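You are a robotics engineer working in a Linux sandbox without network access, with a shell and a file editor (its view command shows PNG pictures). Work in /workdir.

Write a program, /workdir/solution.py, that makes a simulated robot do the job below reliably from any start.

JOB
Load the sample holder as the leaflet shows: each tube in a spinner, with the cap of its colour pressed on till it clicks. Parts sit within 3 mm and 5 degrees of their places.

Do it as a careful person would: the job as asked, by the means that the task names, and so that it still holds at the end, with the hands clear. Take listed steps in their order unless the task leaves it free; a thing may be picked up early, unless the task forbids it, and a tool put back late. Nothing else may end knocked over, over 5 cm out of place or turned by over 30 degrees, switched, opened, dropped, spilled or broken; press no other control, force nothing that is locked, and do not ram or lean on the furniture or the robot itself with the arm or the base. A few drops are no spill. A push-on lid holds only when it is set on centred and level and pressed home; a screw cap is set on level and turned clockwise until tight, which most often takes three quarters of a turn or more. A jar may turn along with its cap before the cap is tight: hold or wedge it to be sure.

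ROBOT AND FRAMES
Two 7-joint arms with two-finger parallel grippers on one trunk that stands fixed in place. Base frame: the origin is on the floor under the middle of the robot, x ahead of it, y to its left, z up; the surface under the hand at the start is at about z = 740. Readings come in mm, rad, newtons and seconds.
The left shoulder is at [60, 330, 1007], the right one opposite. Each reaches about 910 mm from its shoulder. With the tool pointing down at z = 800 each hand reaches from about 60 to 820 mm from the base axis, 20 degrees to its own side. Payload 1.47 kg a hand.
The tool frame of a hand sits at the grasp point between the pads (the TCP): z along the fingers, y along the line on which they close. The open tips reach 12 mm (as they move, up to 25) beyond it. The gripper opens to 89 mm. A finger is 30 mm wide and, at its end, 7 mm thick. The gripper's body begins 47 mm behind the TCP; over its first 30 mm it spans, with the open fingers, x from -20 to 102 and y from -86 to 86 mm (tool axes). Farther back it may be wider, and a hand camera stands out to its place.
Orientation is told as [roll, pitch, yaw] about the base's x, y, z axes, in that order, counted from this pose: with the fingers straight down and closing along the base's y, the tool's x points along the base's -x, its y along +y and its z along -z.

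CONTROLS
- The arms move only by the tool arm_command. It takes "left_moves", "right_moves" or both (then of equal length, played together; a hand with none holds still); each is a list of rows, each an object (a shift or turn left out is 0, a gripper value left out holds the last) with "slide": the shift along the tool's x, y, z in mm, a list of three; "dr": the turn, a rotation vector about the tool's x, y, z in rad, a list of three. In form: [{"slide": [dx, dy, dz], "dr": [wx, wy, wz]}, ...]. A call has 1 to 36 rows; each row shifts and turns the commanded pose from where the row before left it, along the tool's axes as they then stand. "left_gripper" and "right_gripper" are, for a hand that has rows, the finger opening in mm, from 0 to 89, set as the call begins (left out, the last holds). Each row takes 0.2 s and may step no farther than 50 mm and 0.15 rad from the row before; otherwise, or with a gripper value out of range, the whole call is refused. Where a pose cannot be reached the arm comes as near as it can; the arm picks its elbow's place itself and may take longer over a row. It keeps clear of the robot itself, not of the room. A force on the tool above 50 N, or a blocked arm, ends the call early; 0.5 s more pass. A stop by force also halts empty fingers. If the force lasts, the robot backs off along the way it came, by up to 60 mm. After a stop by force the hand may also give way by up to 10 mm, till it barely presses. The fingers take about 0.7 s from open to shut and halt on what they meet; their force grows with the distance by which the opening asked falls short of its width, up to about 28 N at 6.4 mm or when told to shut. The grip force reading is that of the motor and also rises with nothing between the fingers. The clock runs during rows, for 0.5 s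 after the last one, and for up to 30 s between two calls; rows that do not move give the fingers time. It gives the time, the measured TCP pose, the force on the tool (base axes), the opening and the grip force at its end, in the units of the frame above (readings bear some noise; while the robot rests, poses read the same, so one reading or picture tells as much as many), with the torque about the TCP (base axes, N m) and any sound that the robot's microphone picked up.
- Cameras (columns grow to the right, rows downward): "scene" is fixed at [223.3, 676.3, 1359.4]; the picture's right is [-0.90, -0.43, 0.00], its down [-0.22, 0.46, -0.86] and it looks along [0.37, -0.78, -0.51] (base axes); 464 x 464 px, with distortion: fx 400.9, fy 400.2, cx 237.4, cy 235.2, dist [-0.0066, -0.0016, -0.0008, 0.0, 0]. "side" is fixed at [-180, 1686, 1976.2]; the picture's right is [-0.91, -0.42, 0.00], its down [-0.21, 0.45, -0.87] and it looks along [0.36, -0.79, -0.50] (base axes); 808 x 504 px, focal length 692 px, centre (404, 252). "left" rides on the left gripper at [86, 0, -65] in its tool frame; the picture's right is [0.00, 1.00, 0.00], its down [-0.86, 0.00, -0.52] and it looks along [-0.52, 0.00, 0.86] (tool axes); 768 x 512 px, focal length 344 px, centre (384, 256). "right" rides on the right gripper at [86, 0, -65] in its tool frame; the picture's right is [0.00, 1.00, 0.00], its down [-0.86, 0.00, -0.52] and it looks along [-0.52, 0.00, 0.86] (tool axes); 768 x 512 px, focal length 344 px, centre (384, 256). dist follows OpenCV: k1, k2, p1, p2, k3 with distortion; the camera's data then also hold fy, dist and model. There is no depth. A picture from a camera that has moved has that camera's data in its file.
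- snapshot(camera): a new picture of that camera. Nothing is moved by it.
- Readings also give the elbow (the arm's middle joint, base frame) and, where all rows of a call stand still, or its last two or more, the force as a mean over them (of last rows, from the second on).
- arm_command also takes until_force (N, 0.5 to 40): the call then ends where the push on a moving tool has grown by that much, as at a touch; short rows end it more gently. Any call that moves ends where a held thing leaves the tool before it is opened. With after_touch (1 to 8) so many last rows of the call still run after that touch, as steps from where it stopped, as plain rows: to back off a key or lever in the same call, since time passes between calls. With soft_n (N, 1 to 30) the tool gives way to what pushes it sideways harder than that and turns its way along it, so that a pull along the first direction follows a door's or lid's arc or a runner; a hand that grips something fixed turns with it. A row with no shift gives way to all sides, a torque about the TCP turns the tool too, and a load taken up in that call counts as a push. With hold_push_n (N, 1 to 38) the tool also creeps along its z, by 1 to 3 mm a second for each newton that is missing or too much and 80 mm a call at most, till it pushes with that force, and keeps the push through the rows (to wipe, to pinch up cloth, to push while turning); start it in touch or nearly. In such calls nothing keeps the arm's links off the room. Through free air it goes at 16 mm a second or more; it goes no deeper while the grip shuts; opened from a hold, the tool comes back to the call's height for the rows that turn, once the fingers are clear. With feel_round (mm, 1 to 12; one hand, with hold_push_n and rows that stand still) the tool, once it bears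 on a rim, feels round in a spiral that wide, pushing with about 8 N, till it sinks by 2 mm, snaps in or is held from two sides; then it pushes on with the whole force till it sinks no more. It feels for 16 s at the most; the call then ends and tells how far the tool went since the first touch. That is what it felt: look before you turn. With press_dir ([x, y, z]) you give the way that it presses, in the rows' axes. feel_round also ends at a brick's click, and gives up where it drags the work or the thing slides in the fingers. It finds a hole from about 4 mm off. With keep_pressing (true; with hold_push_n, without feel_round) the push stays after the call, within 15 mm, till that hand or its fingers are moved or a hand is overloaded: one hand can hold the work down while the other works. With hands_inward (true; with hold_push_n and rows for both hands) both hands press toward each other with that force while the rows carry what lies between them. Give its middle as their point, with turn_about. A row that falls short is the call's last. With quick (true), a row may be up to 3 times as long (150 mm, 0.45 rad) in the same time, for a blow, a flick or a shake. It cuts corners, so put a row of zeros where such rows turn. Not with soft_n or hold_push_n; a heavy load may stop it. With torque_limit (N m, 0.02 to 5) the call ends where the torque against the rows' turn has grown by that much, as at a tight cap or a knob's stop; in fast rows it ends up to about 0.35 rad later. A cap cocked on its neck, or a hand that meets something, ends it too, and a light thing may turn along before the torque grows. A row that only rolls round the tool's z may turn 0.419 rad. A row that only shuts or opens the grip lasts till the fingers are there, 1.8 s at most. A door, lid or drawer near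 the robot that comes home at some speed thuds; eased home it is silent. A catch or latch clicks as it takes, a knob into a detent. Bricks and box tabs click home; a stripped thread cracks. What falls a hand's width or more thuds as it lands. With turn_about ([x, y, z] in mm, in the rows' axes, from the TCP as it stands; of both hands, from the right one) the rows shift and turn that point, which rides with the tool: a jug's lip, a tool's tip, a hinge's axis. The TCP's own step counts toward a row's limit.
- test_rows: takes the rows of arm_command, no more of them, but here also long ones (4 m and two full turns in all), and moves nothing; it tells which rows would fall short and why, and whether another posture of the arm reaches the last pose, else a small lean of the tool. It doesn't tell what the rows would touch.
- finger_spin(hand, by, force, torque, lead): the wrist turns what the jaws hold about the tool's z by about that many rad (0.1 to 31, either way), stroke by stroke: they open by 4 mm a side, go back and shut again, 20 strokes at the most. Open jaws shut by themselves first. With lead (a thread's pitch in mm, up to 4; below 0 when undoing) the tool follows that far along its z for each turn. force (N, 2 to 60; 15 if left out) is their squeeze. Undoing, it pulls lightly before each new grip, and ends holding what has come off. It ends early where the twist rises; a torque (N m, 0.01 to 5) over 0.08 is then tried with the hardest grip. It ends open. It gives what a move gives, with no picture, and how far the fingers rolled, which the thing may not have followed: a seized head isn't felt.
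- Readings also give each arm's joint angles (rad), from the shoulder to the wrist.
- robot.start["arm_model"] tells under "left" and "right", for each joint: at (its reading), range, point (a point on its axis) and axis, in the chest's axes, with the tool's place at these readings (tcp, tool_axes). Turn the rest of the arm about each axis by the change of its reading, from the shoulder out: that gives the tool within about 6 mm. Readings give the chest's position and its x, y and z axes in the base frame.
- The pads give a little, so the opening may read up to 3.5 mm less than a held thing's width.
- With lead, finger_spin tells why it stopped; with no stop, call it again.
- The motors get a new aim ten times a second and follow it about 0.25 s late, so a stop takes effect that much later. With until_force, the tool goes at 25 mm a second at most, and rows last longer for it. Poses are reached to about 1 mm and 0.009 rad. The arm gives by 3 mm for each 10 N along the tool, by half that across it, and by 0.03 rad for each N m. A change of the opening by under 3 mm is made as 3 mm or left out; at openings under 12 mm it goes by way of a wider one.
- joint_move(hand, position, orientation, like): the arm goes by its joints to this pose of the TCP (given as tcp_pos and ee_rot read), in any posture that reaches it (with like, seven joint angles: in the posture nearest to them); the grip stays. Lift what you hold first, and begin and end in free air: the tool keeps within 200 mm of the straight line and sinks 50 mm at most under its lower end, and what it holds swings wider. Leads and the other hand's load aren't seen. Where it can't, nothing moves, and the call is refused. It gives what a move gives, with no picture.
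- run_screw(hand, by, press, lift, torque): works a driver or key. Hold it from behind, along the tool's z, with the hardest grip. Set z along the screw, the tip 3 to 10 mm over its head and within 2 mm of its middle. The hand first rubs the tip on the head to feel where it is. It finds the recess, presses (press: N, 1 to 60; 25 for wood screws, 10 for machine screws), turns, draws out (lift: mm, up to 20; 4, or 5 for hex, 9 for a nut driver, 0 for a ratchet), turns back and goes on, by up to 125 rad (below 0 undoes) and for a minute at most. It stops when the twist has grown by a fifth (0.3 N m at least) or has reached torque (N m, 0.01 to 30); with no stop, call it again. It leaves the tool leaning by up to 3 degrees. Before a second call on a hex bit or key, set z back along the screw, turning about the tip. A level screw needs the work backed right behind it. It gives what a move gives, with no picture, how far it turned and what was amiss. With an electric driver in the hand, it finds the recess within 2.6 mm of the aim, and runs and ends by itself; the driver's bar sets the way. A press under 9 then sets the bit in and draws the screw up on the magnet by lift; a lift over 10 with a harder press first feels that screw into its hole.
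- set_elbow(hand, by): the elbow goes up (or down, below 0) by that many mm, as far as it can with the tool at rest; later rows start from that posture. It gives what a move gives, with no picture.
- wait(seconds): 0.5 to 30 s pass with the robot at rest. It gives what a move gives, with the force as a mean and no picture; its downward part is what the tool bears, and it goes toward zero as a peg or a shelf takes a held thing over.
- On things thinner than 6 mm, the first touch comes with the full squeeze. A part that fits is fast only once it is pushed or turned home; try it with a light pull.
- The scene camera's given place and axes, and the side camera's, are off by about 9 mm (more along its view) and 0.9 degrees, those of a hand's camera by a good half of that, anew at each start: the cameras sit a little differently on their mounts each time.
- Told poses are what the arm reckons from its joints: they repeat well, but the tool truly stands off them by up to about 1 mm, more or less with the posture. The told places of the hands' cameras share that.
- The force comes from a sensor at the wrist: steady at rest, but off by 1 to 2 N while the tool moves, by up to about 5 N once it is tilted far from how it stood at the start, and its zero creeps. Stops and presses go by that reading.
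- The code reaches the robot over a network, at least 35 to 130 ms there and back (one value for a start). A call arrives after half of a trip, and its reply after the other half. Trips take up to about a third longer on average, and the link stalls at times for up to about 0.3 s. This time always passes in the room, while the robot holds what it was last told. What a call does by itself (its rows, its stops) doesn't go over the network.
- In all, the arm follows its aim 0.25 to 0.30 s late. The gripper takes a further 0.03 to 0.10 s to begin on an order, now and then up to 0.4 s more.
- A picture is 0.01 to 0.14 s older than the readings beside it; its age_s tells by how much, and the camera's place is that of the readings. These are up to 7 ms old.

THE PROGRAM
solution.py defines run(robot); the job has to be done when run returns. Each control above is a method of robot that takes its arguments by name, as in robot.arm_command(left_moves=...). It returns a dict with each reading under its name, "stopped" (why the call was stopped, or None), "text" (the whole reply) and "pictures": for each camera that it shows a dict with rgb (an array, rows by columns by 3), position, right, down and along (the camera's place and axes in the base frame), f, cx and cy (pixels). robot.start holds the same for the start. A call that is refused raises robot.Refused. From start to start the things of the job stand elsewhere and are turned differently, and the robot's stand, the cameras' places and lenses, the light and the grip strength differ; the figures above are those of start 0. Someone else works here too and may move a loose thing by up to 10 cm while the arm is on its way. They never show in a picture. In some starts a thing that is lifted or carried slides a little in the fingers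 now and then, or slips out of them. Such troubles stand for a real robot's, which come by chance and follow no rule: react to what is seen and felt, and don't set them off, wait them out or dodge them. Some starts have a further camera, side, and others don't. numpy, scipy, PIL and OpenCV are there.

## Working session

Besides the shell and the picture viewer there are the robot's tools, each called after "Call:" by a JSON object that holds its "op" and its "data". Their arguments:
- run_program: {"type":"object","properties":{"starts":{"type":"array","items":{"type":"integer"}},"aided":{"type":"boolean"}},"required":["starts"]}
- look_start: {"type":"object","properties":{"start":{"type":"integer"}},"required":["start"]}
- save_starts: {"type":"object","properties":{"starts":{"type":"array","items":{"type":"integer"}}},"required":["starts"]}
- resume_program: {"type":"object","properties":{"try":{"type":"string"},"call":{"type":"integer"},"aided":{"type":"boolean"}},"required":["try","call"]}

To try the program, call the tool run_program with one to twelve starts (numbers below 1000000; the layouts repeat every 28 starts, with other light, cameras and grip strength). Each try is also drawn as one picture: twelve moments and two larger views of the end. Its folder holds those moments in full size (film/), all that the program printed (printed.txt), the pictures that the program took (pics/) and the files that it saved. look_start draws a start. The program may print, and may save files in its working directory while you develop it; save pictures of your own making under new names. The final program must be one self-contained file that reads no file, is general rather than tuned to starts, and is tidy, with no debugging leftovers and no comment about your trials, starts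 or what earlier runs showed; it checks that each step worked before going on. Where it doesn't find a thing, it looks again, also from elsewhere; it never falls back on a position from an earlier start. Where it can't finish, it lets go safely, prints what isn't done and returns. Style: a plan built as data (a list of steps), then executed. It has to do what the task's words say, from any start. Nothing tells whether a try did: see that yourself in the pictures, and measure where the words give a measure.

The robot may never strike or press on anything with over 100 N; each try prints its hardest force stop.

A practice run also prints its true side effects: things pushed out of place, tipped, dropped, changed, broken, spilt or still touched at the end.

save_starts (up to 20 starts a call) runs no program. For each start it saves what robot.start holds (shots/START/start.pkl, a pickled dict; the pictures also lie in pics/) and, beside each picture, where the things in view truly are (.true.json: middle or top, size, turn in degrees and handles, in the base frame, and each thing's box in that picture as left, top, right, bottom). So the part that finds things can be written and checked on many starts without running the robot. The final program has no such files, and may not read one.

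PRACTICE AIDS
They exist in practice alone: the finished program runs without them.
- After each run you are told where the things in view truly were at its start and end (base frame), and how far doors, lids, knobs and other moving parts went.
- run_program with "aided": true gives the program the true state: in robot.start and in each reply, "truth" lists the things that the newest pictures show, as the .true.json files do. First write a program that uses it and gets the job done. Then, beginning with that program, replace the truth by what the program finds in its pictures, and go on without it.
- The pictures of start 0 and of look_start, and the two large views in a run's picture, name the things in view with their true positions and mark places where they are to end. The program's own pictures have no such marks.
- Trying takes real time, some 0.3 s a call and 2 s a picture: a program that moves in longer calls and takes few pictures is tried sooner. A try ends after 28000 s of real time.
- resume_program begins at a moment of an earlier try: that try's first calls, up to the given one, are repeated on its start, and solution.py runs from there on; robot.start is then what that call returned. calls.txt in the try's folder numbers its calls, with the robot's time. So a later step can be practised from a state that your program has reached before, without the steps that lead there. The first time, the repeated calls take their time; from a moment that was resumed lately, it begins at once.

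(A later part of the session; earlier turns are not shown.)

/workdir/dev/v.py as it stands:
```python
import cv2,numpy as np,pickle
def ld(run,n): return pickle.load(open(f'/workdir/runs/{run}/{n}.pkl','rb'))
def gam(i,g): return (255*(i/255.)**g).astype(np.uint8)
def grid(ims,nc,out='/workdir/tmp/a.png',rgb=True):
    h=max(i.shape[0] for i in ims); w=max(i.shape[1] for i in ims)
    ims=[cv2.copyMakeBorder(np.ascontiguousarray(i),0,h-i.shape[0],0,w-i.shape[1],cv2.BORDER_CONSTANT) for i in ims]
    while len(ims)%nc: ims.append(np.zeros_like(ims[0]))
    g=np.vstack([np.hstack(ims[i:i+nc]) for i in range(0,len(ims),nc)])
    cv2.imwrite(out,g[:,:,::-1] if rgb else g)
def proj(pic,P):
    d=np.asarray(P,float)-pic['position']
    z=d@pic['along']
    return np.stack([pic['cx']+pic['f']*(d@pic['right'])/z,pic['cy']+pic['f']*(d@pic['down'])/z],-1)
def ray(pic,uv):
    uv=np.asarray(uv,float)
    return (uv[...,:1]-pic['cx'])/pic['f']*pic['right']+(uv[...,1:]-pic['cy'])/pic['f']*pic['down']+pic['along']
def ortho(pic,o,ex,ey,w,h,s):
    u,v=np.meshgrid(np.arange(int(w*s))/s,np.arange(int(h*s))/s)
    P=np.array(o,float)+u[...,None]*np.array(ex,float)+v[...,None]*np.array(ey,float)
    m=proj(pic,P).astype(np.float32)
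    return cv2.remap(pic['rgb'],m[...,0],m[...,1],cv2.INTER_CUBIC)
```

Call:
{"op": "run_program", "data": {"starts": [3,9,10,21,25,27,1,2,6,20], "aided": true}}

```text
start 3: the program ran to its end; ended at 49 s after 33 calls; force stops 0; side effects: none; picture: runs/011_start3/film.png
truly, at the start (base frame, mm): spinner middle [730.0, 19.0, 767.0], turned -149.0 degrees; spinner middle [722.0, -94.0, 767.0], turned 157.0 degrees; spinner middle [563.0, 40.0, 767.0], turned -38.0 degrees; spinner middle [738.0, -149.0, 767.0], turned 52.0 degrees; red sample tube middle [672.0, 263.0, 841.0], turned -89.0 degrees; yellow sample tube middle [568.0, 261.0, 841.0], turned -89.0 degrees; blue sample tube middle [724.0, 263.0, 841.0], turned -89.0 degrees; green sample tube middle [620.0, 262.0, 841.0], turned -89.0 degrees; red cap middle [585.0, -87.0, 747.0], turned 17.0 degrees; yellow cap middle [487.0, -255.0, 747.0], turned -60.0 degrees; blue cap middle [657.0, -107.0, 747.0], turned 78.0 degrees; green cap middle [764.0, -232.0, 747.0], turned -67.0 degrees; thumb nut middle [540.0, 570.0, 767.0], turned -90.0 degrees; thumb nut middle [540.0, 510.0, 767.0], turned -90.0 degrees; thumb nut middle [605.0, 570.0, 767.0], turned -90.0 degrees; thumb nut middle [605.0, 510.0, 767.0], turned -90.0 degrees
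truly, at the end (base frame, mm): spinner middle [730.0, 19.0, 767.0], turned -149.0 degrees; spinner middle [722.0, -94.0, 767.0], turned 157.0 degrees; spinner middle [563.0, 40.0, 767.0], turned -38.0 degrees; spinner middle [738.0, -149.0, 767.0], turned 52.0 degrees; red sample tube middle [672.0, 263.0, 841.0], turned -89.0 degrees; yellow sample tube middle [568.0, 261.0, 841.0], turned -89.0 degrees; blue sample tube middle [724.0, 263.0, 841.0], turned -89.0 degrees; green sample tube middle [620.0, 262.0, 841.0], turned -89.0 degrees; red cap middle [585.0, -87.0, 747.0], turned 17.0 degrees; yellow cap middle [487.0, -255.0, 747.0], turned -60.0 degrees; blue cap middle [657.0, -107.0, 747.0], turned 78.0 degrees; green cap middle [764.0, -232.0, 747.0], turned -67.0 degrees; thumb nut middle [540.0, 510.0, 767.0], turned -90.0 degrees

start 9: the program ran to its end; ended at 51 s after 33 calls; force stops 0; side effects: none; picture: runs/011_start9/film.png
truly, at the start (base frame, mm): spinner middle [505.0, 20.0, 767.0], turned -94.0 degrees; spinner middle [749.0, -387.0, 767.0], turned 50.0 degrees; spinner middle [477.0, -370.0, 767.0], turned -126.0 degrees; spinner middle [495.0, -26.0, 767.0], turned -117.0 degrees; red sample tube middle [705.0, 158.0, 841.0], turned -87.0 degrees; yellow sample tube middle [601.0, 153.0, 841.0], turned -87.0 degrees; blue sample tube middle [757.0, 160.0, 841.0], turned -87.0 degrees; green sample tube middle [653.0, 156.0, 841.0], turned -87.0 degrees; red cap middle [547.0, -65.0, 747.0], turned -107.0 degrees; yellow cap middle [592.0, -145.0, 747.0], turned -156.0 degrees; green cap middle [545.0, -382.0, 747.0], turned 153.0 degrees; spinner board middle [532.0, -229.0, 757.0], turned -115.0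 degrees; red gasket middle [550.0, 840.0, 769.0], turned -90.0 degrees; thumb nut middle [540.0, 470.0, 767.0], turned -90.0 degrees; thumb nut middle [605.0, 470.0, 767.0], turned -90.0 degrees; parts board middle [615.0, 840.0, 755.0], turned -90.0 degrees
truly, at the end (base frame, mm): spinner middle [505.0, 20.0, 767.0], turned -94.0 degrees; spinner middle [749.0, -387.0, 767.0], turned 50.0 degrees; spinner middle [477.0, -370.0, 767.0], turned -126.0 degrees; spinner middle [495.0, -26.0, 767.0], turned -117.0 degrees; red sample tube middle [705.0, 158.0, 841.0], turned -87.0 degrees; yellow sample tube middle [601.0, 153.0, 841.0], turned -87.0 degrees; blue sample tube middle [757.0, 160.0, 841.0], turned -87.0 degrees; green sample tube middle [653.0, 156.0, 841.0], turned -87.0 degrees; red cap middle [547.0, -65.0, 747.0], turned -107.0 degrees; yellow cap middle [592.0, -145.0, 747.0], turned -156.0 degrees; blue cap middle [720.0, -64.0, 747.0], turned -14.0 degrees; green cap middle [545.0, -382.0, 747.0], turned 153.0 degrees; thumb nut middle [540.0, 410.0, 767.0], turned -90.0 degrees; thumb nut middle [540.0, 470.0, 767.0], turned -90.0 degrees; spinner board middle [532.0, -229.0, 757.0], turned -115.0 degrees; thumb nut middle [605.0, 410.0, 767.0], turned -90.0 degrees

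start 10: the program ran to its end; ended at 46 s after 33 calls; force stops 0; side effects: none; picture: runs/011_start10/film.png
truly, at the start (base frame, mm): spinner middle [517.0, 130.0, 767.0], turned 142.0 degrees; spinner middle [743.0, -251.0, 767.0], turned -130.0 degrees; spinner middle [565.0, -297.0, 767.0], turned 161.0 degrees; spinner middle [725.0, 63.0, 753.0], turned -95.0 degrees; red sample tube middle [678.0, 237.0, 841.0], turned -115.0 degrees; yellow sample tube middle [583.0, 281.0, 841.0], turned -115.0 degrees; blue sample tube middle [725.0, 215.0, 841.0], turned -115.0 degrees; green sample tube middle [631.0, 259.0, 841.0], turned -115.0 degrees; red cap middle [490.0, 63.0, 747.0], turned -93.0 degrees; yellow cap middle [520.0, 33.0, 747.0], turned -109.0 degrees; blue cap middle [740.0, 32.0, 747.0], turned 178.0 degrees; green cap middle [571.0, 73.0, 747.0], turned 73.0 degrees; tube holder middle [654.0, 248.0, 766.0], turned -115.0 degrees; thumb nut middle [540.0, 510.0, 767.0], turned -90.0 degrees; thumb nut middle [605.0, 510.0, 767.0], turned -90.0 degrees; spinner board middle [615.0, -180.0, 757.0], turned -90.0 degrees
truly, at the end (base frame, mm): spinner middle [517.0, 130.0, 767.0], turned 142.0 degrees; spinner middle [743.0, -251.0, 767.0], turned -130.0 degrees; spinner middle [565.0, -297.0, 767.0], turned 161.0 degrees; spinner middle [725.0, 63.0, 753.0], turned -95.0 degrees; red sample tube middle [678.0, 237.0, 841.0], turned -115.0 degrees; yellow sample tube middle [583.0, 281.0, 841.0], turned -115.0 degrees; blue sample tube middle [725.0, 215.0, 841.0], turned -115.0 degrees; green sample tube middle [631.0, 259.0, 841.0], turned -115.0 degrees; red cap middle [490.0, 63.0, 747.0], turned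 -93.0 degrees; yellow cap middle [520.0, 33.0, 747.0], turned -109.0 degrees; blue cap middle [740.0, 32.0, 747.0], turned 178.0 degrees; green cap middle [571.0, 73.0, 747.0], turned 73.0 degrees

start 21: the program ran to its end; ended at 45 s after 33 calls; force stops 0; side effects: none; picture: runs/011_start21/film.png
truly, at the start (base frame, mm): spinner middle [533.0, -107.0, 767.0], turned 52.0 degrees; spinner middle [562.0, 0.0, 767.0], turned -94.0 degrees; spinner middle [445.0, -365.0, 767.0], turned -58.0 degrees; spinner middle [538.0, -180.0, 767.0], turned 83.0 degrees; red sample tube middle [617.0, 140.0, 841.0], turned -76.0 degrees; yellow sample tube middle [516.0, 115.0, 841.0], turned -76.0 degrees; blue sample tube middle [668.0, 152.0, 841.0], turned -76.0 degrees; green sample tube middle [567.0, 127.0, 841.0], turned -76.0 degrees; red cap middle [622.0, -216.0, 747.0], turned 29.0 degrees; yellow cap middle [695.0, -136.0, 747.0], turned 155.0 degrees; blue cap middle [717.0, -406.0, 747.0], turned -156.0 degrees; green cap middle [500.0, -185.0, 747.0], turned 147.0 degrees; spinner board middle [567.0, -292.0, 757.0], turned -90.0 degrees; tube holder middle [592.0, 133.0, 766.0], turned -76.0 degrees
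truly, at the end (base frame, mm): spinner middle [533.0, -107.0, 767.0], turned 52.0 degrees; spinner middle [562.0, 0.0, 767.0], turned -94.0 degrees; spinner middle [445.0, -365.0, 767.0], turned -58.0 degrees; spinner middle [538.0, -180.0, 767.0], turned 83.0 degrees; red sample tube middle [617.0, 140.0, 841.0], turned -76.0 degrees; yellow sample tube middle [516.0, 115.0, 841.0], turned -76.0 degrees; blue sample tube middle [668.0, 152.0, 841.0], turned -76.0 degrees; green sample tube middle [567.0, 127.0, 841.0], turned -76.0 degrees; red cap middle [622.0, -216.0, 747.0], turned 29.0 degrees; yellow cap middle [695.0, -136.0, 747.0], turned 155.0 degrees; blue cap middle [717.0, -406.0, 747.0], turned -156.0 degrees; green cap middle [500.0, -185.0, 747.0], turned 147.0 degrees; thumb nut middle [540.0, 410.0, 767.0], turned -90.0 degrees; thumb nut middle [540.0, 470.0, 767.0], turned -90.0 degrees; spinner board middle [567.0, -292.0, 757.0], turned -90.0 degrees; thumb nut middle [605.0, 410.0, 767.0], turned -90.0 degrees

start 25: the program ran to its end; ended at 48 s after 33 calls; force stops 0; side effects: none; picture: runs/011_start25/film.png
truly, at the start (base frame, mm): spinner middle [425.0, -210.0, 767.0], turned -22.0 degrees; spinner middle [483.0, 8.0, 767.0], turned 48.0 degrees; spinner middle [671.0, -302.0, 767.0], turned -19.0 degrees; spinner middle [531.0, -245.0, 767.0], turned -27.0 degrees; red sample tube middle [726.0, 291.0, 841.0], turned -59.0 degrees; yellow sample tube middle [637.0, 237.0, 841.0], turned -59.0 degrees; blue sample tube middle [771.0, 317.0, 841.0], turned -59.0 degrees; green sample tube middle [681.0, 264.0, 841.0], turned -59.0 degrees; red cap middle [662.0, -240.0, 747.0], turned -94.0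 degrees; yellow cap middle [719.0, -86.0, 747.0], turned 149.0 degrees; blue cap middle [745.0, 9.0, 747.0], turned 69.0 degrees; green cap middle [525.0, -162.0, 759.0], turned 160.0 degrees; thumb nut middle [540.0, 570.0, 767.0], turned -90.0 degrees; thumb nut middle [540.0, 510.0, 767.0], turned -90.0 degrees; thumb nut middle [605.0, 570.0, 767.0], turned -90.0 degrees; thumb nut middle [605.0, 510.0, 767.0], turned -90.0 degrees
truly, at the end (base frame, mm): spinner middle [425.0, -210.0, 767.0], turned -22.0 degrees; spinner middle [483.0, 8.0, 767.0], turned 48.0 degrees; spinner middle [671.0, -302.0, 767.0], turned -19.0 degrees; spinner middle [531.0, -245.0, 767.0], turned -27.0 degrees; red sample tube middle [726.0, 291.0, 841.0], turned -59.0 degrees; yellow sample tube middle [637.0, 237.0, 841.0], turned -59.0 degrees; blue sample tube middle [771.0, 317.0, 841.0], turned -59.0 degrees; green sample tube middle [681.0, 264.0, 841.0], turned -59.0 degrees; red cap middle [662.0, -240.0, 747.0], turned -94.0 degrees; yellow cap middle [719.0, -86.0, 747.0], turned 149.0 degrees; blue cap middle [745.0, 9.0, 747.0], turned 69.0 degrees; green cap middle [525.0, -162.0, 759.0], turned 160.0 degrees; thumb nut middle [540.0, 510.0, 767.0], turned -90.0 degrees; spinner board middle [551.0, -172.0, 757.0], turned -95.0 degrees; thumb nut middle [540.0, 570.0, 767.0], turned -90.0 degrees

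start 27: the program ran to its end; ended at 44 s after 33 calls; force stops 0; side effects: none; picture: runs/011_start27/film.png
truly, at the start (base frame, mm): spinner middle [713.0, -20.0, 767.0], turned 132.0 degrees; spinner middle [746.0, -94.0, 753.0], turned 153.0 degrees; spinner middle [606.0, 70.0, 779.0], turned 135.0 degrees; spinner middle [726.0, 100.0, 767.0], turned -128.0 degrees; red sample tube middle [694.0, 268.0, 841.0], turned -83.0 degrees; yellow sample tube middle [591.0, 255.0, 841.0], turned -83.0 degrees; blue sample tube middle [746.0, 275.0, 841.0], turned -83.0 degrees; green sample tube middle [643.0, 261.0, 841.0], turned -83.0 degrees; red cap middle [698.0, -13.0, 747.0], turned 91.0 degrees; yellow cap middle [641.0, -288.0, 747.0], turned 33.0 degrees; blue cap middle [557.0, -270.0, 747.0], turned -15.0 degrees; green cap middle [582.0, -91.0, 747.0], turned -114.0 degrees; tube holder middle [668.0, 265.0, 766.0], turned -83.0 degrees; spinner board middle [622.0, -179.0, 757.0], turned -90.0 degrees
truly, at the end (base frame, mm): spinner middle [713.0, -20.0, 767.0], turned 132.0 degrees; spinner middle [746.0, -94.0, 753.0], turned 153.0 degrees; spinner middle [606.0, 70.0, 779.0], turned 135.0 degrees; spinner middle [726.0, 100.0, 767.0], turned -128.0 degrees; red sample tube middle [694.0, 268.0, 841.0], turned -83.0 degrees; yellow sample tube middle [591.0, 255.0, 841.0], turned -83.0 degrees; blue sample tube middle [746.0, 275.0, 841.0], turned -83.0 degrees; green sample tube middle [643.0, 261.0, 841.0], turned -83.0 degrees; red cap middle [698.0, -13.0, 747.0], turned 91.0 degrees; yellow cap middle [641.0, -288.0, 747.0], turned 33.0 degrees; blue cap middle [557.0, -270.0, 747.0], turned -15.0 degrees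; green cap middle [582.0, -91.0, 747.0], turned -114.0 degrees; thumb nut middle [540.0, 510.0, 767.0], turned -90.0 degrees; thumb nut middle [540.0, 570.0, 767.0], turned -90.0 degrees

start 1: the program ran to its end; ended at 43 s after 33 calls; force stops 0; side effects: none; picture: runs/011_start1/film.png
truly, at the start (base frame, mm): spinner middle [782.0, -319.0, 767.0], turned 171.0 degrees; spinner middle [625.0, 104.0, 767.0], turned -125.0 degrees; spinner middle [600.0, -289.0, 767.0], turned -136.0 degrees; spinner middle [562.0, -160.0, 767.0], turned -31.0 degrees; red sample tube middle [655.0, 206.0, 841.0], turned -107.0 degrees; yellow sample tube middle [556.0, 236.0, 841.0], turned -107.0 degrees; blue sample tube middle [705.0, 191.0, 841.0], turned -107.0 degrees; green sample tube middle [605.0, 221.0, 841.0], turned -107.0 degrees; red cap middle [509.0, -176.0, 747.0], turned 18.0 degrees; yellow cap middle [536.0, -328.0, 747.0], turned 122.0 degrees; blue cap middle [600.0, -67.0, 747.0], turned -165.0 degrees; green cap middle [618.0, -218.0, 759.0], turned -56.0 degrees; tube holder middle [630.0, 213.0, 766.0], turned -107.0 degrees; spinner board middle [680.0, -213.0, 757.0], turned -87.0 degrees
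truly, at the end (base frame, mm): spinner middle [782.0, -319.0, 767.0], turned 171.0 degrees; spinner middle [625.0, 104.0, 767.0], turned -125.0 degrees; spinner middle [600.0, -289.0, 767.0], turned -136.0 degrees; spinner middle [562.0, -160.0, 767.0], turned -31.0 degrees; red sample tube middle [655.0, 206.0, 841.0], turned -107.0 degrees; yellow sample tube middle [556.0, 236.0, 841.0], turned -107.0 degrees; blue sample tube middle [705.0, 191.0, 841.0], turned -107.0 degrees; green sample tube middle [605.0, 221.0, 841.0], turned -107.0 degrees; red cap middle [509.0, -176.0, 747.0], turned 18.0 degrees; yellow cap middle [536.0, -328.0, 747.0], turned 122.0 degrees; blue cap middle [600.0, -67.0, 747.0], turned -165.0 degrees; green cap middle [618.0, -218.0, 759.0], turned -56.0 degrees; thumb nut middle [590.0, 460.0, 767.0], turned -90.0 degrees; thumb nut middle [590.0, 520.0, 767.0], turned -90.0 degrees

start 2: the program ran to its end; ended at 45 s after 33 calls; force stops 0; side effects: none; picture: runs/011_start2/film.png
truly, at the start (base frame, mm): spinner middle [582.0, -299.0, 767.0], turned -38.0 degrees; spinner middle [529.0, -97.0, 767.0], turned 81.0 degrees; spinner middle [506.0, 17.0, 767.0], turned 147.0 degrees; spinner middle [564.0, -52.0, 767.0], turned 1.0 degrees; red sample tube middle [642.0, 276.0, 841.0], turned -85.0 degrees; yellow sample tube middle [538.0, 267.0, 841.0], turned -85.0 degrees; blue sample tube middle [693.0, 281.0, 841.0], turned -85.0 degrees; green sample tube middle [590.0, 272.0, 841.0], turned -85.0 degrees; red cap middle [561.0, 81.0, 747.0], turned -106.0 degrees; yellow cap middle [737.0, -29.0, 747.0], turned 144.0 degrees; blue cap middle [497.0, -272.0, 747.0], turned 23.0 degrees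; green cap middle [666.0, -249.0, 759.0], turned -80.0 degrees; tube holder middle [616.0, 274.0, 766.0], turned -85.0 degrees; spinner board middle [633.0, -226.0, 757.0], turned -91.0 degrees
truly, at the end (base frame, mm): spinner middle [582.0, -299.0, 767.0], turned -38.0 degrees; spinner middle [529.0, -97.0, 767.0], turned 81.0 degrees; spinner middle [506.0, 17.0, 767.0], turned 147.0 degrees; spinner middle [564.0, -52.0, 767.0], turned 1.0 degrees; red sample tube middle [642.0, 276.0, 841.0], turned -85.0 degrees; yellow sample tube middle [538.0, 267.0, 841.0], turned -85.0 degrees; blue sample tube middle [693.0, 281.0, 841.0], turned -85.0 degrees; green sample tube middle [590.0, 272.0, 841.0], turned -85.0 degrees; red cap middle [561.0, 81.0, 747.0], turned -106.0 degrees; yellow cap middle [737.0, -29.0, 747.0], turned 144.0 degrees; blue cap middle [497.0, -272.0, 747.0], turned 23.0 degrees; green cap middle [666.0, -249.0, 759.0], turned -80.0 degrees; thumb nut middle [540.0, 510.0, 767.0], turned -90.0 degrees; thumb nut middle [540.0, 570.0, 767.0], turned -90.0 degrees; tube holder middle [616.0, 274.0, 766.0], turned -85.0 degrees

start 6: the program ran to its end; ended at 45 s after 33 calls; force stops 0; side effects: none; picture: runs/011_start6/film.png
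truly, at the start (base frame, mm): spinner middle [551.0, -23.0, 767.0], turned -76.0 degrees; spinner middle [601.0, -298.0, 767.0], turned 124.0 degrees; spinner middle [752.0, 69.0, 767.0], turned -19.0 degrees; spinner middle [509.0, -282.0, 767.0], turned -63.0 degrees; red sample tube middle [594.0, 246.0, 841.0], turned -72.0 degrees; yellow sample tube middle [495.0, 214.0, 841.0], turned -72.0 degrees; blue sample tube middle [643.0, 262.0, 841.0], turned -72.0 degrees; green sample tube middle [544.0, 230.0, 841.0], turned -72.0 degrees; red cap middle [738.0, -248.0, 747.0], turned 168.0 degrees; yellow cap middle [697.0, -80.0, 747.0], turned -75.0 degrees; blue cap middle [452.0, -79.0, 747.0], turned 122.0 degrees; green cap middle [440.0, -210.0, 747.0], turned 92.0 degrees; spinner board middle [615.0, -180.0, 757.0], turned -90.0 degrees; tube holder middle [569.0, 238.0, 766.0], turned -72.0 degrees
truly, at the end (base frame, mm): spinner middle [551.0, -23.0, 767.0], turned -76.0 degrees; spinner middle [601.0, -298.0, 767.0], turned 124.0 degrees; spinner middle [752.0, 69.0, 767.0], turned -19.0 degrees; spinner middle [509.0, -282.0, 767.0], turned -63.0 degrees; red sample tube middle [594.0, 246.0, 841.0], turned -72.0 degrees; yellow sample tube middle [495.0, 214.0, 841.0], turned -72.0 degrees; blue sample tube middle [643.0, 262.0, 841.0], turned -72.0 degrees; green sample tube middle [544.0, 230.0, 841.0], turned -72.0 degrees; red cap middle [738.0, -248.0, 747.0], turned 168.0 degrees; yellow cap middle [697.0, -80.0, 747.0], turned -75.0 degrees; blue cap middle [452.0, -79.0, 747.0], turned 122.0 degrees; green cap middle [440.0, -210.0, 747.0], turned 92.0 degrees; tube holder middle [569.0, 238.0, 766.0], turned -72.0 degrees

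start 20: the program ran to its end; ended at 52 s after 33 calls; force stops 0; side effects: none; picture: runs/011_start20/film.png
truly, at the start (base frame, mm): spinner middle [610.0, -94.0, 767.0], turned -148.0 degrees; spinner middle [541.0, -385.0, 767.0], turned 179.0 degrees; spinner middle [719.0, -198.0, 767.0], turned -26.0 degrees; spinner middle [677.0, -378.0, 767.0], turned -64.0 degrees; red sample tube middle [749.0, 144.0, 841.0], turned -101.0 degrees; yellow sample tube middle [647.0, 164.0, 841.0], turned -101.0 degrees; blue sample tube middle [800.0, 134.0, 841.0], turned -101.0 degrees; green sample tube middle [698.0, 154.0, 841.0], turned -101.0 degrees; red cap middle [542.0, -151.0, 747.0], turned 29.0 degrees; yellow cap middle [761.0, -179.0, 747.0], turned -23.0 degrees; blue cap middle [591.0, -288.0, 759.0], turned -79.0 degrees; green cap middle [658.0, -303.0, 759.0], turned 176.0 degrees; thumb nut middle [590.0, 470.0, 767.0], turned -90.0 degrees; thumb nut middle [590.0, 410.0, 767.0], turned -90.0 degrees; spinner board middle [693.0, -304.0, 757.0], turned -96.0 degrees; thumb nut middle [655.0, 470.0, 767.0], turned -90.0 degrees
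truly, at the end (base frame, mm): spinner middle [610.0, -94.0, 767.0], turned -148.0 degrees; spinner middle [541.0, -385.0, 767.0], turned 179.0 degrees; spinner middle [719.0, -198.0, 767.0], turned -26.0 degrees; spinner middle [677.0, -378.0, 767.0], turned -64.0 degrees; red sample tube middle [749.0, 144.0, 841.0], turned -101.0 degrees; yellow sample tube middle [647.0, 164.0, 841.0], turned -101.0 degrees; blue sample tube middle [800.0, 134.0, 841.0], turned -101.0 degrees; green sample tube middle [698.0, 154.0, 841.0], turned -101.0 degrees; red cap middle [542.0, -151.0, 747.0], turned 29.0 degrees; yellow cap middle [761.0, -179.0, 747.0], turned -23.0 degrees; blue cap middle [591.0, -288.0, 759.0], turned -79.0 degrees; green cap middle [658.0, -303.0, 759.0], turned 176.0 degrees; thumb nut middle [590.0, 410.0, 767.0], turned -90.0 degrees; thumb nut middle [590.0, 470.0, 767.0], turned -90.0 degrees
```

```bash
cd /workdir; cd dev; cat > sv.py <<'E'
from v import *
import glob
def survey(n):
    d=pickle.load(open(glob.glob(f'/workdir/runs/01[01]_start{n}/survey.pkl')[0],'rb'))
    for x in d: x['pic']['rgb']=cv2.imdecode(x['pic']['rgb'],1)
    return d
ALL=[0,14,3,9,10,21,25,27,1,2,6,20]
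E
python3 -c "
from sv import *
ims=[]
for n in ALL:
    d=survey(n); i=d[5]['pic']['rgb'][60:430,84:684].copy(); cv2.putText(i,str(n)+' f%.1f %.1f'%(d[0]['pic']['f'],d[7]['pic']['f']),(5,20),0,.6,(255,255,0),2); ims.append(i)
grid(ims,3)
"
```

```text
(no output)
```

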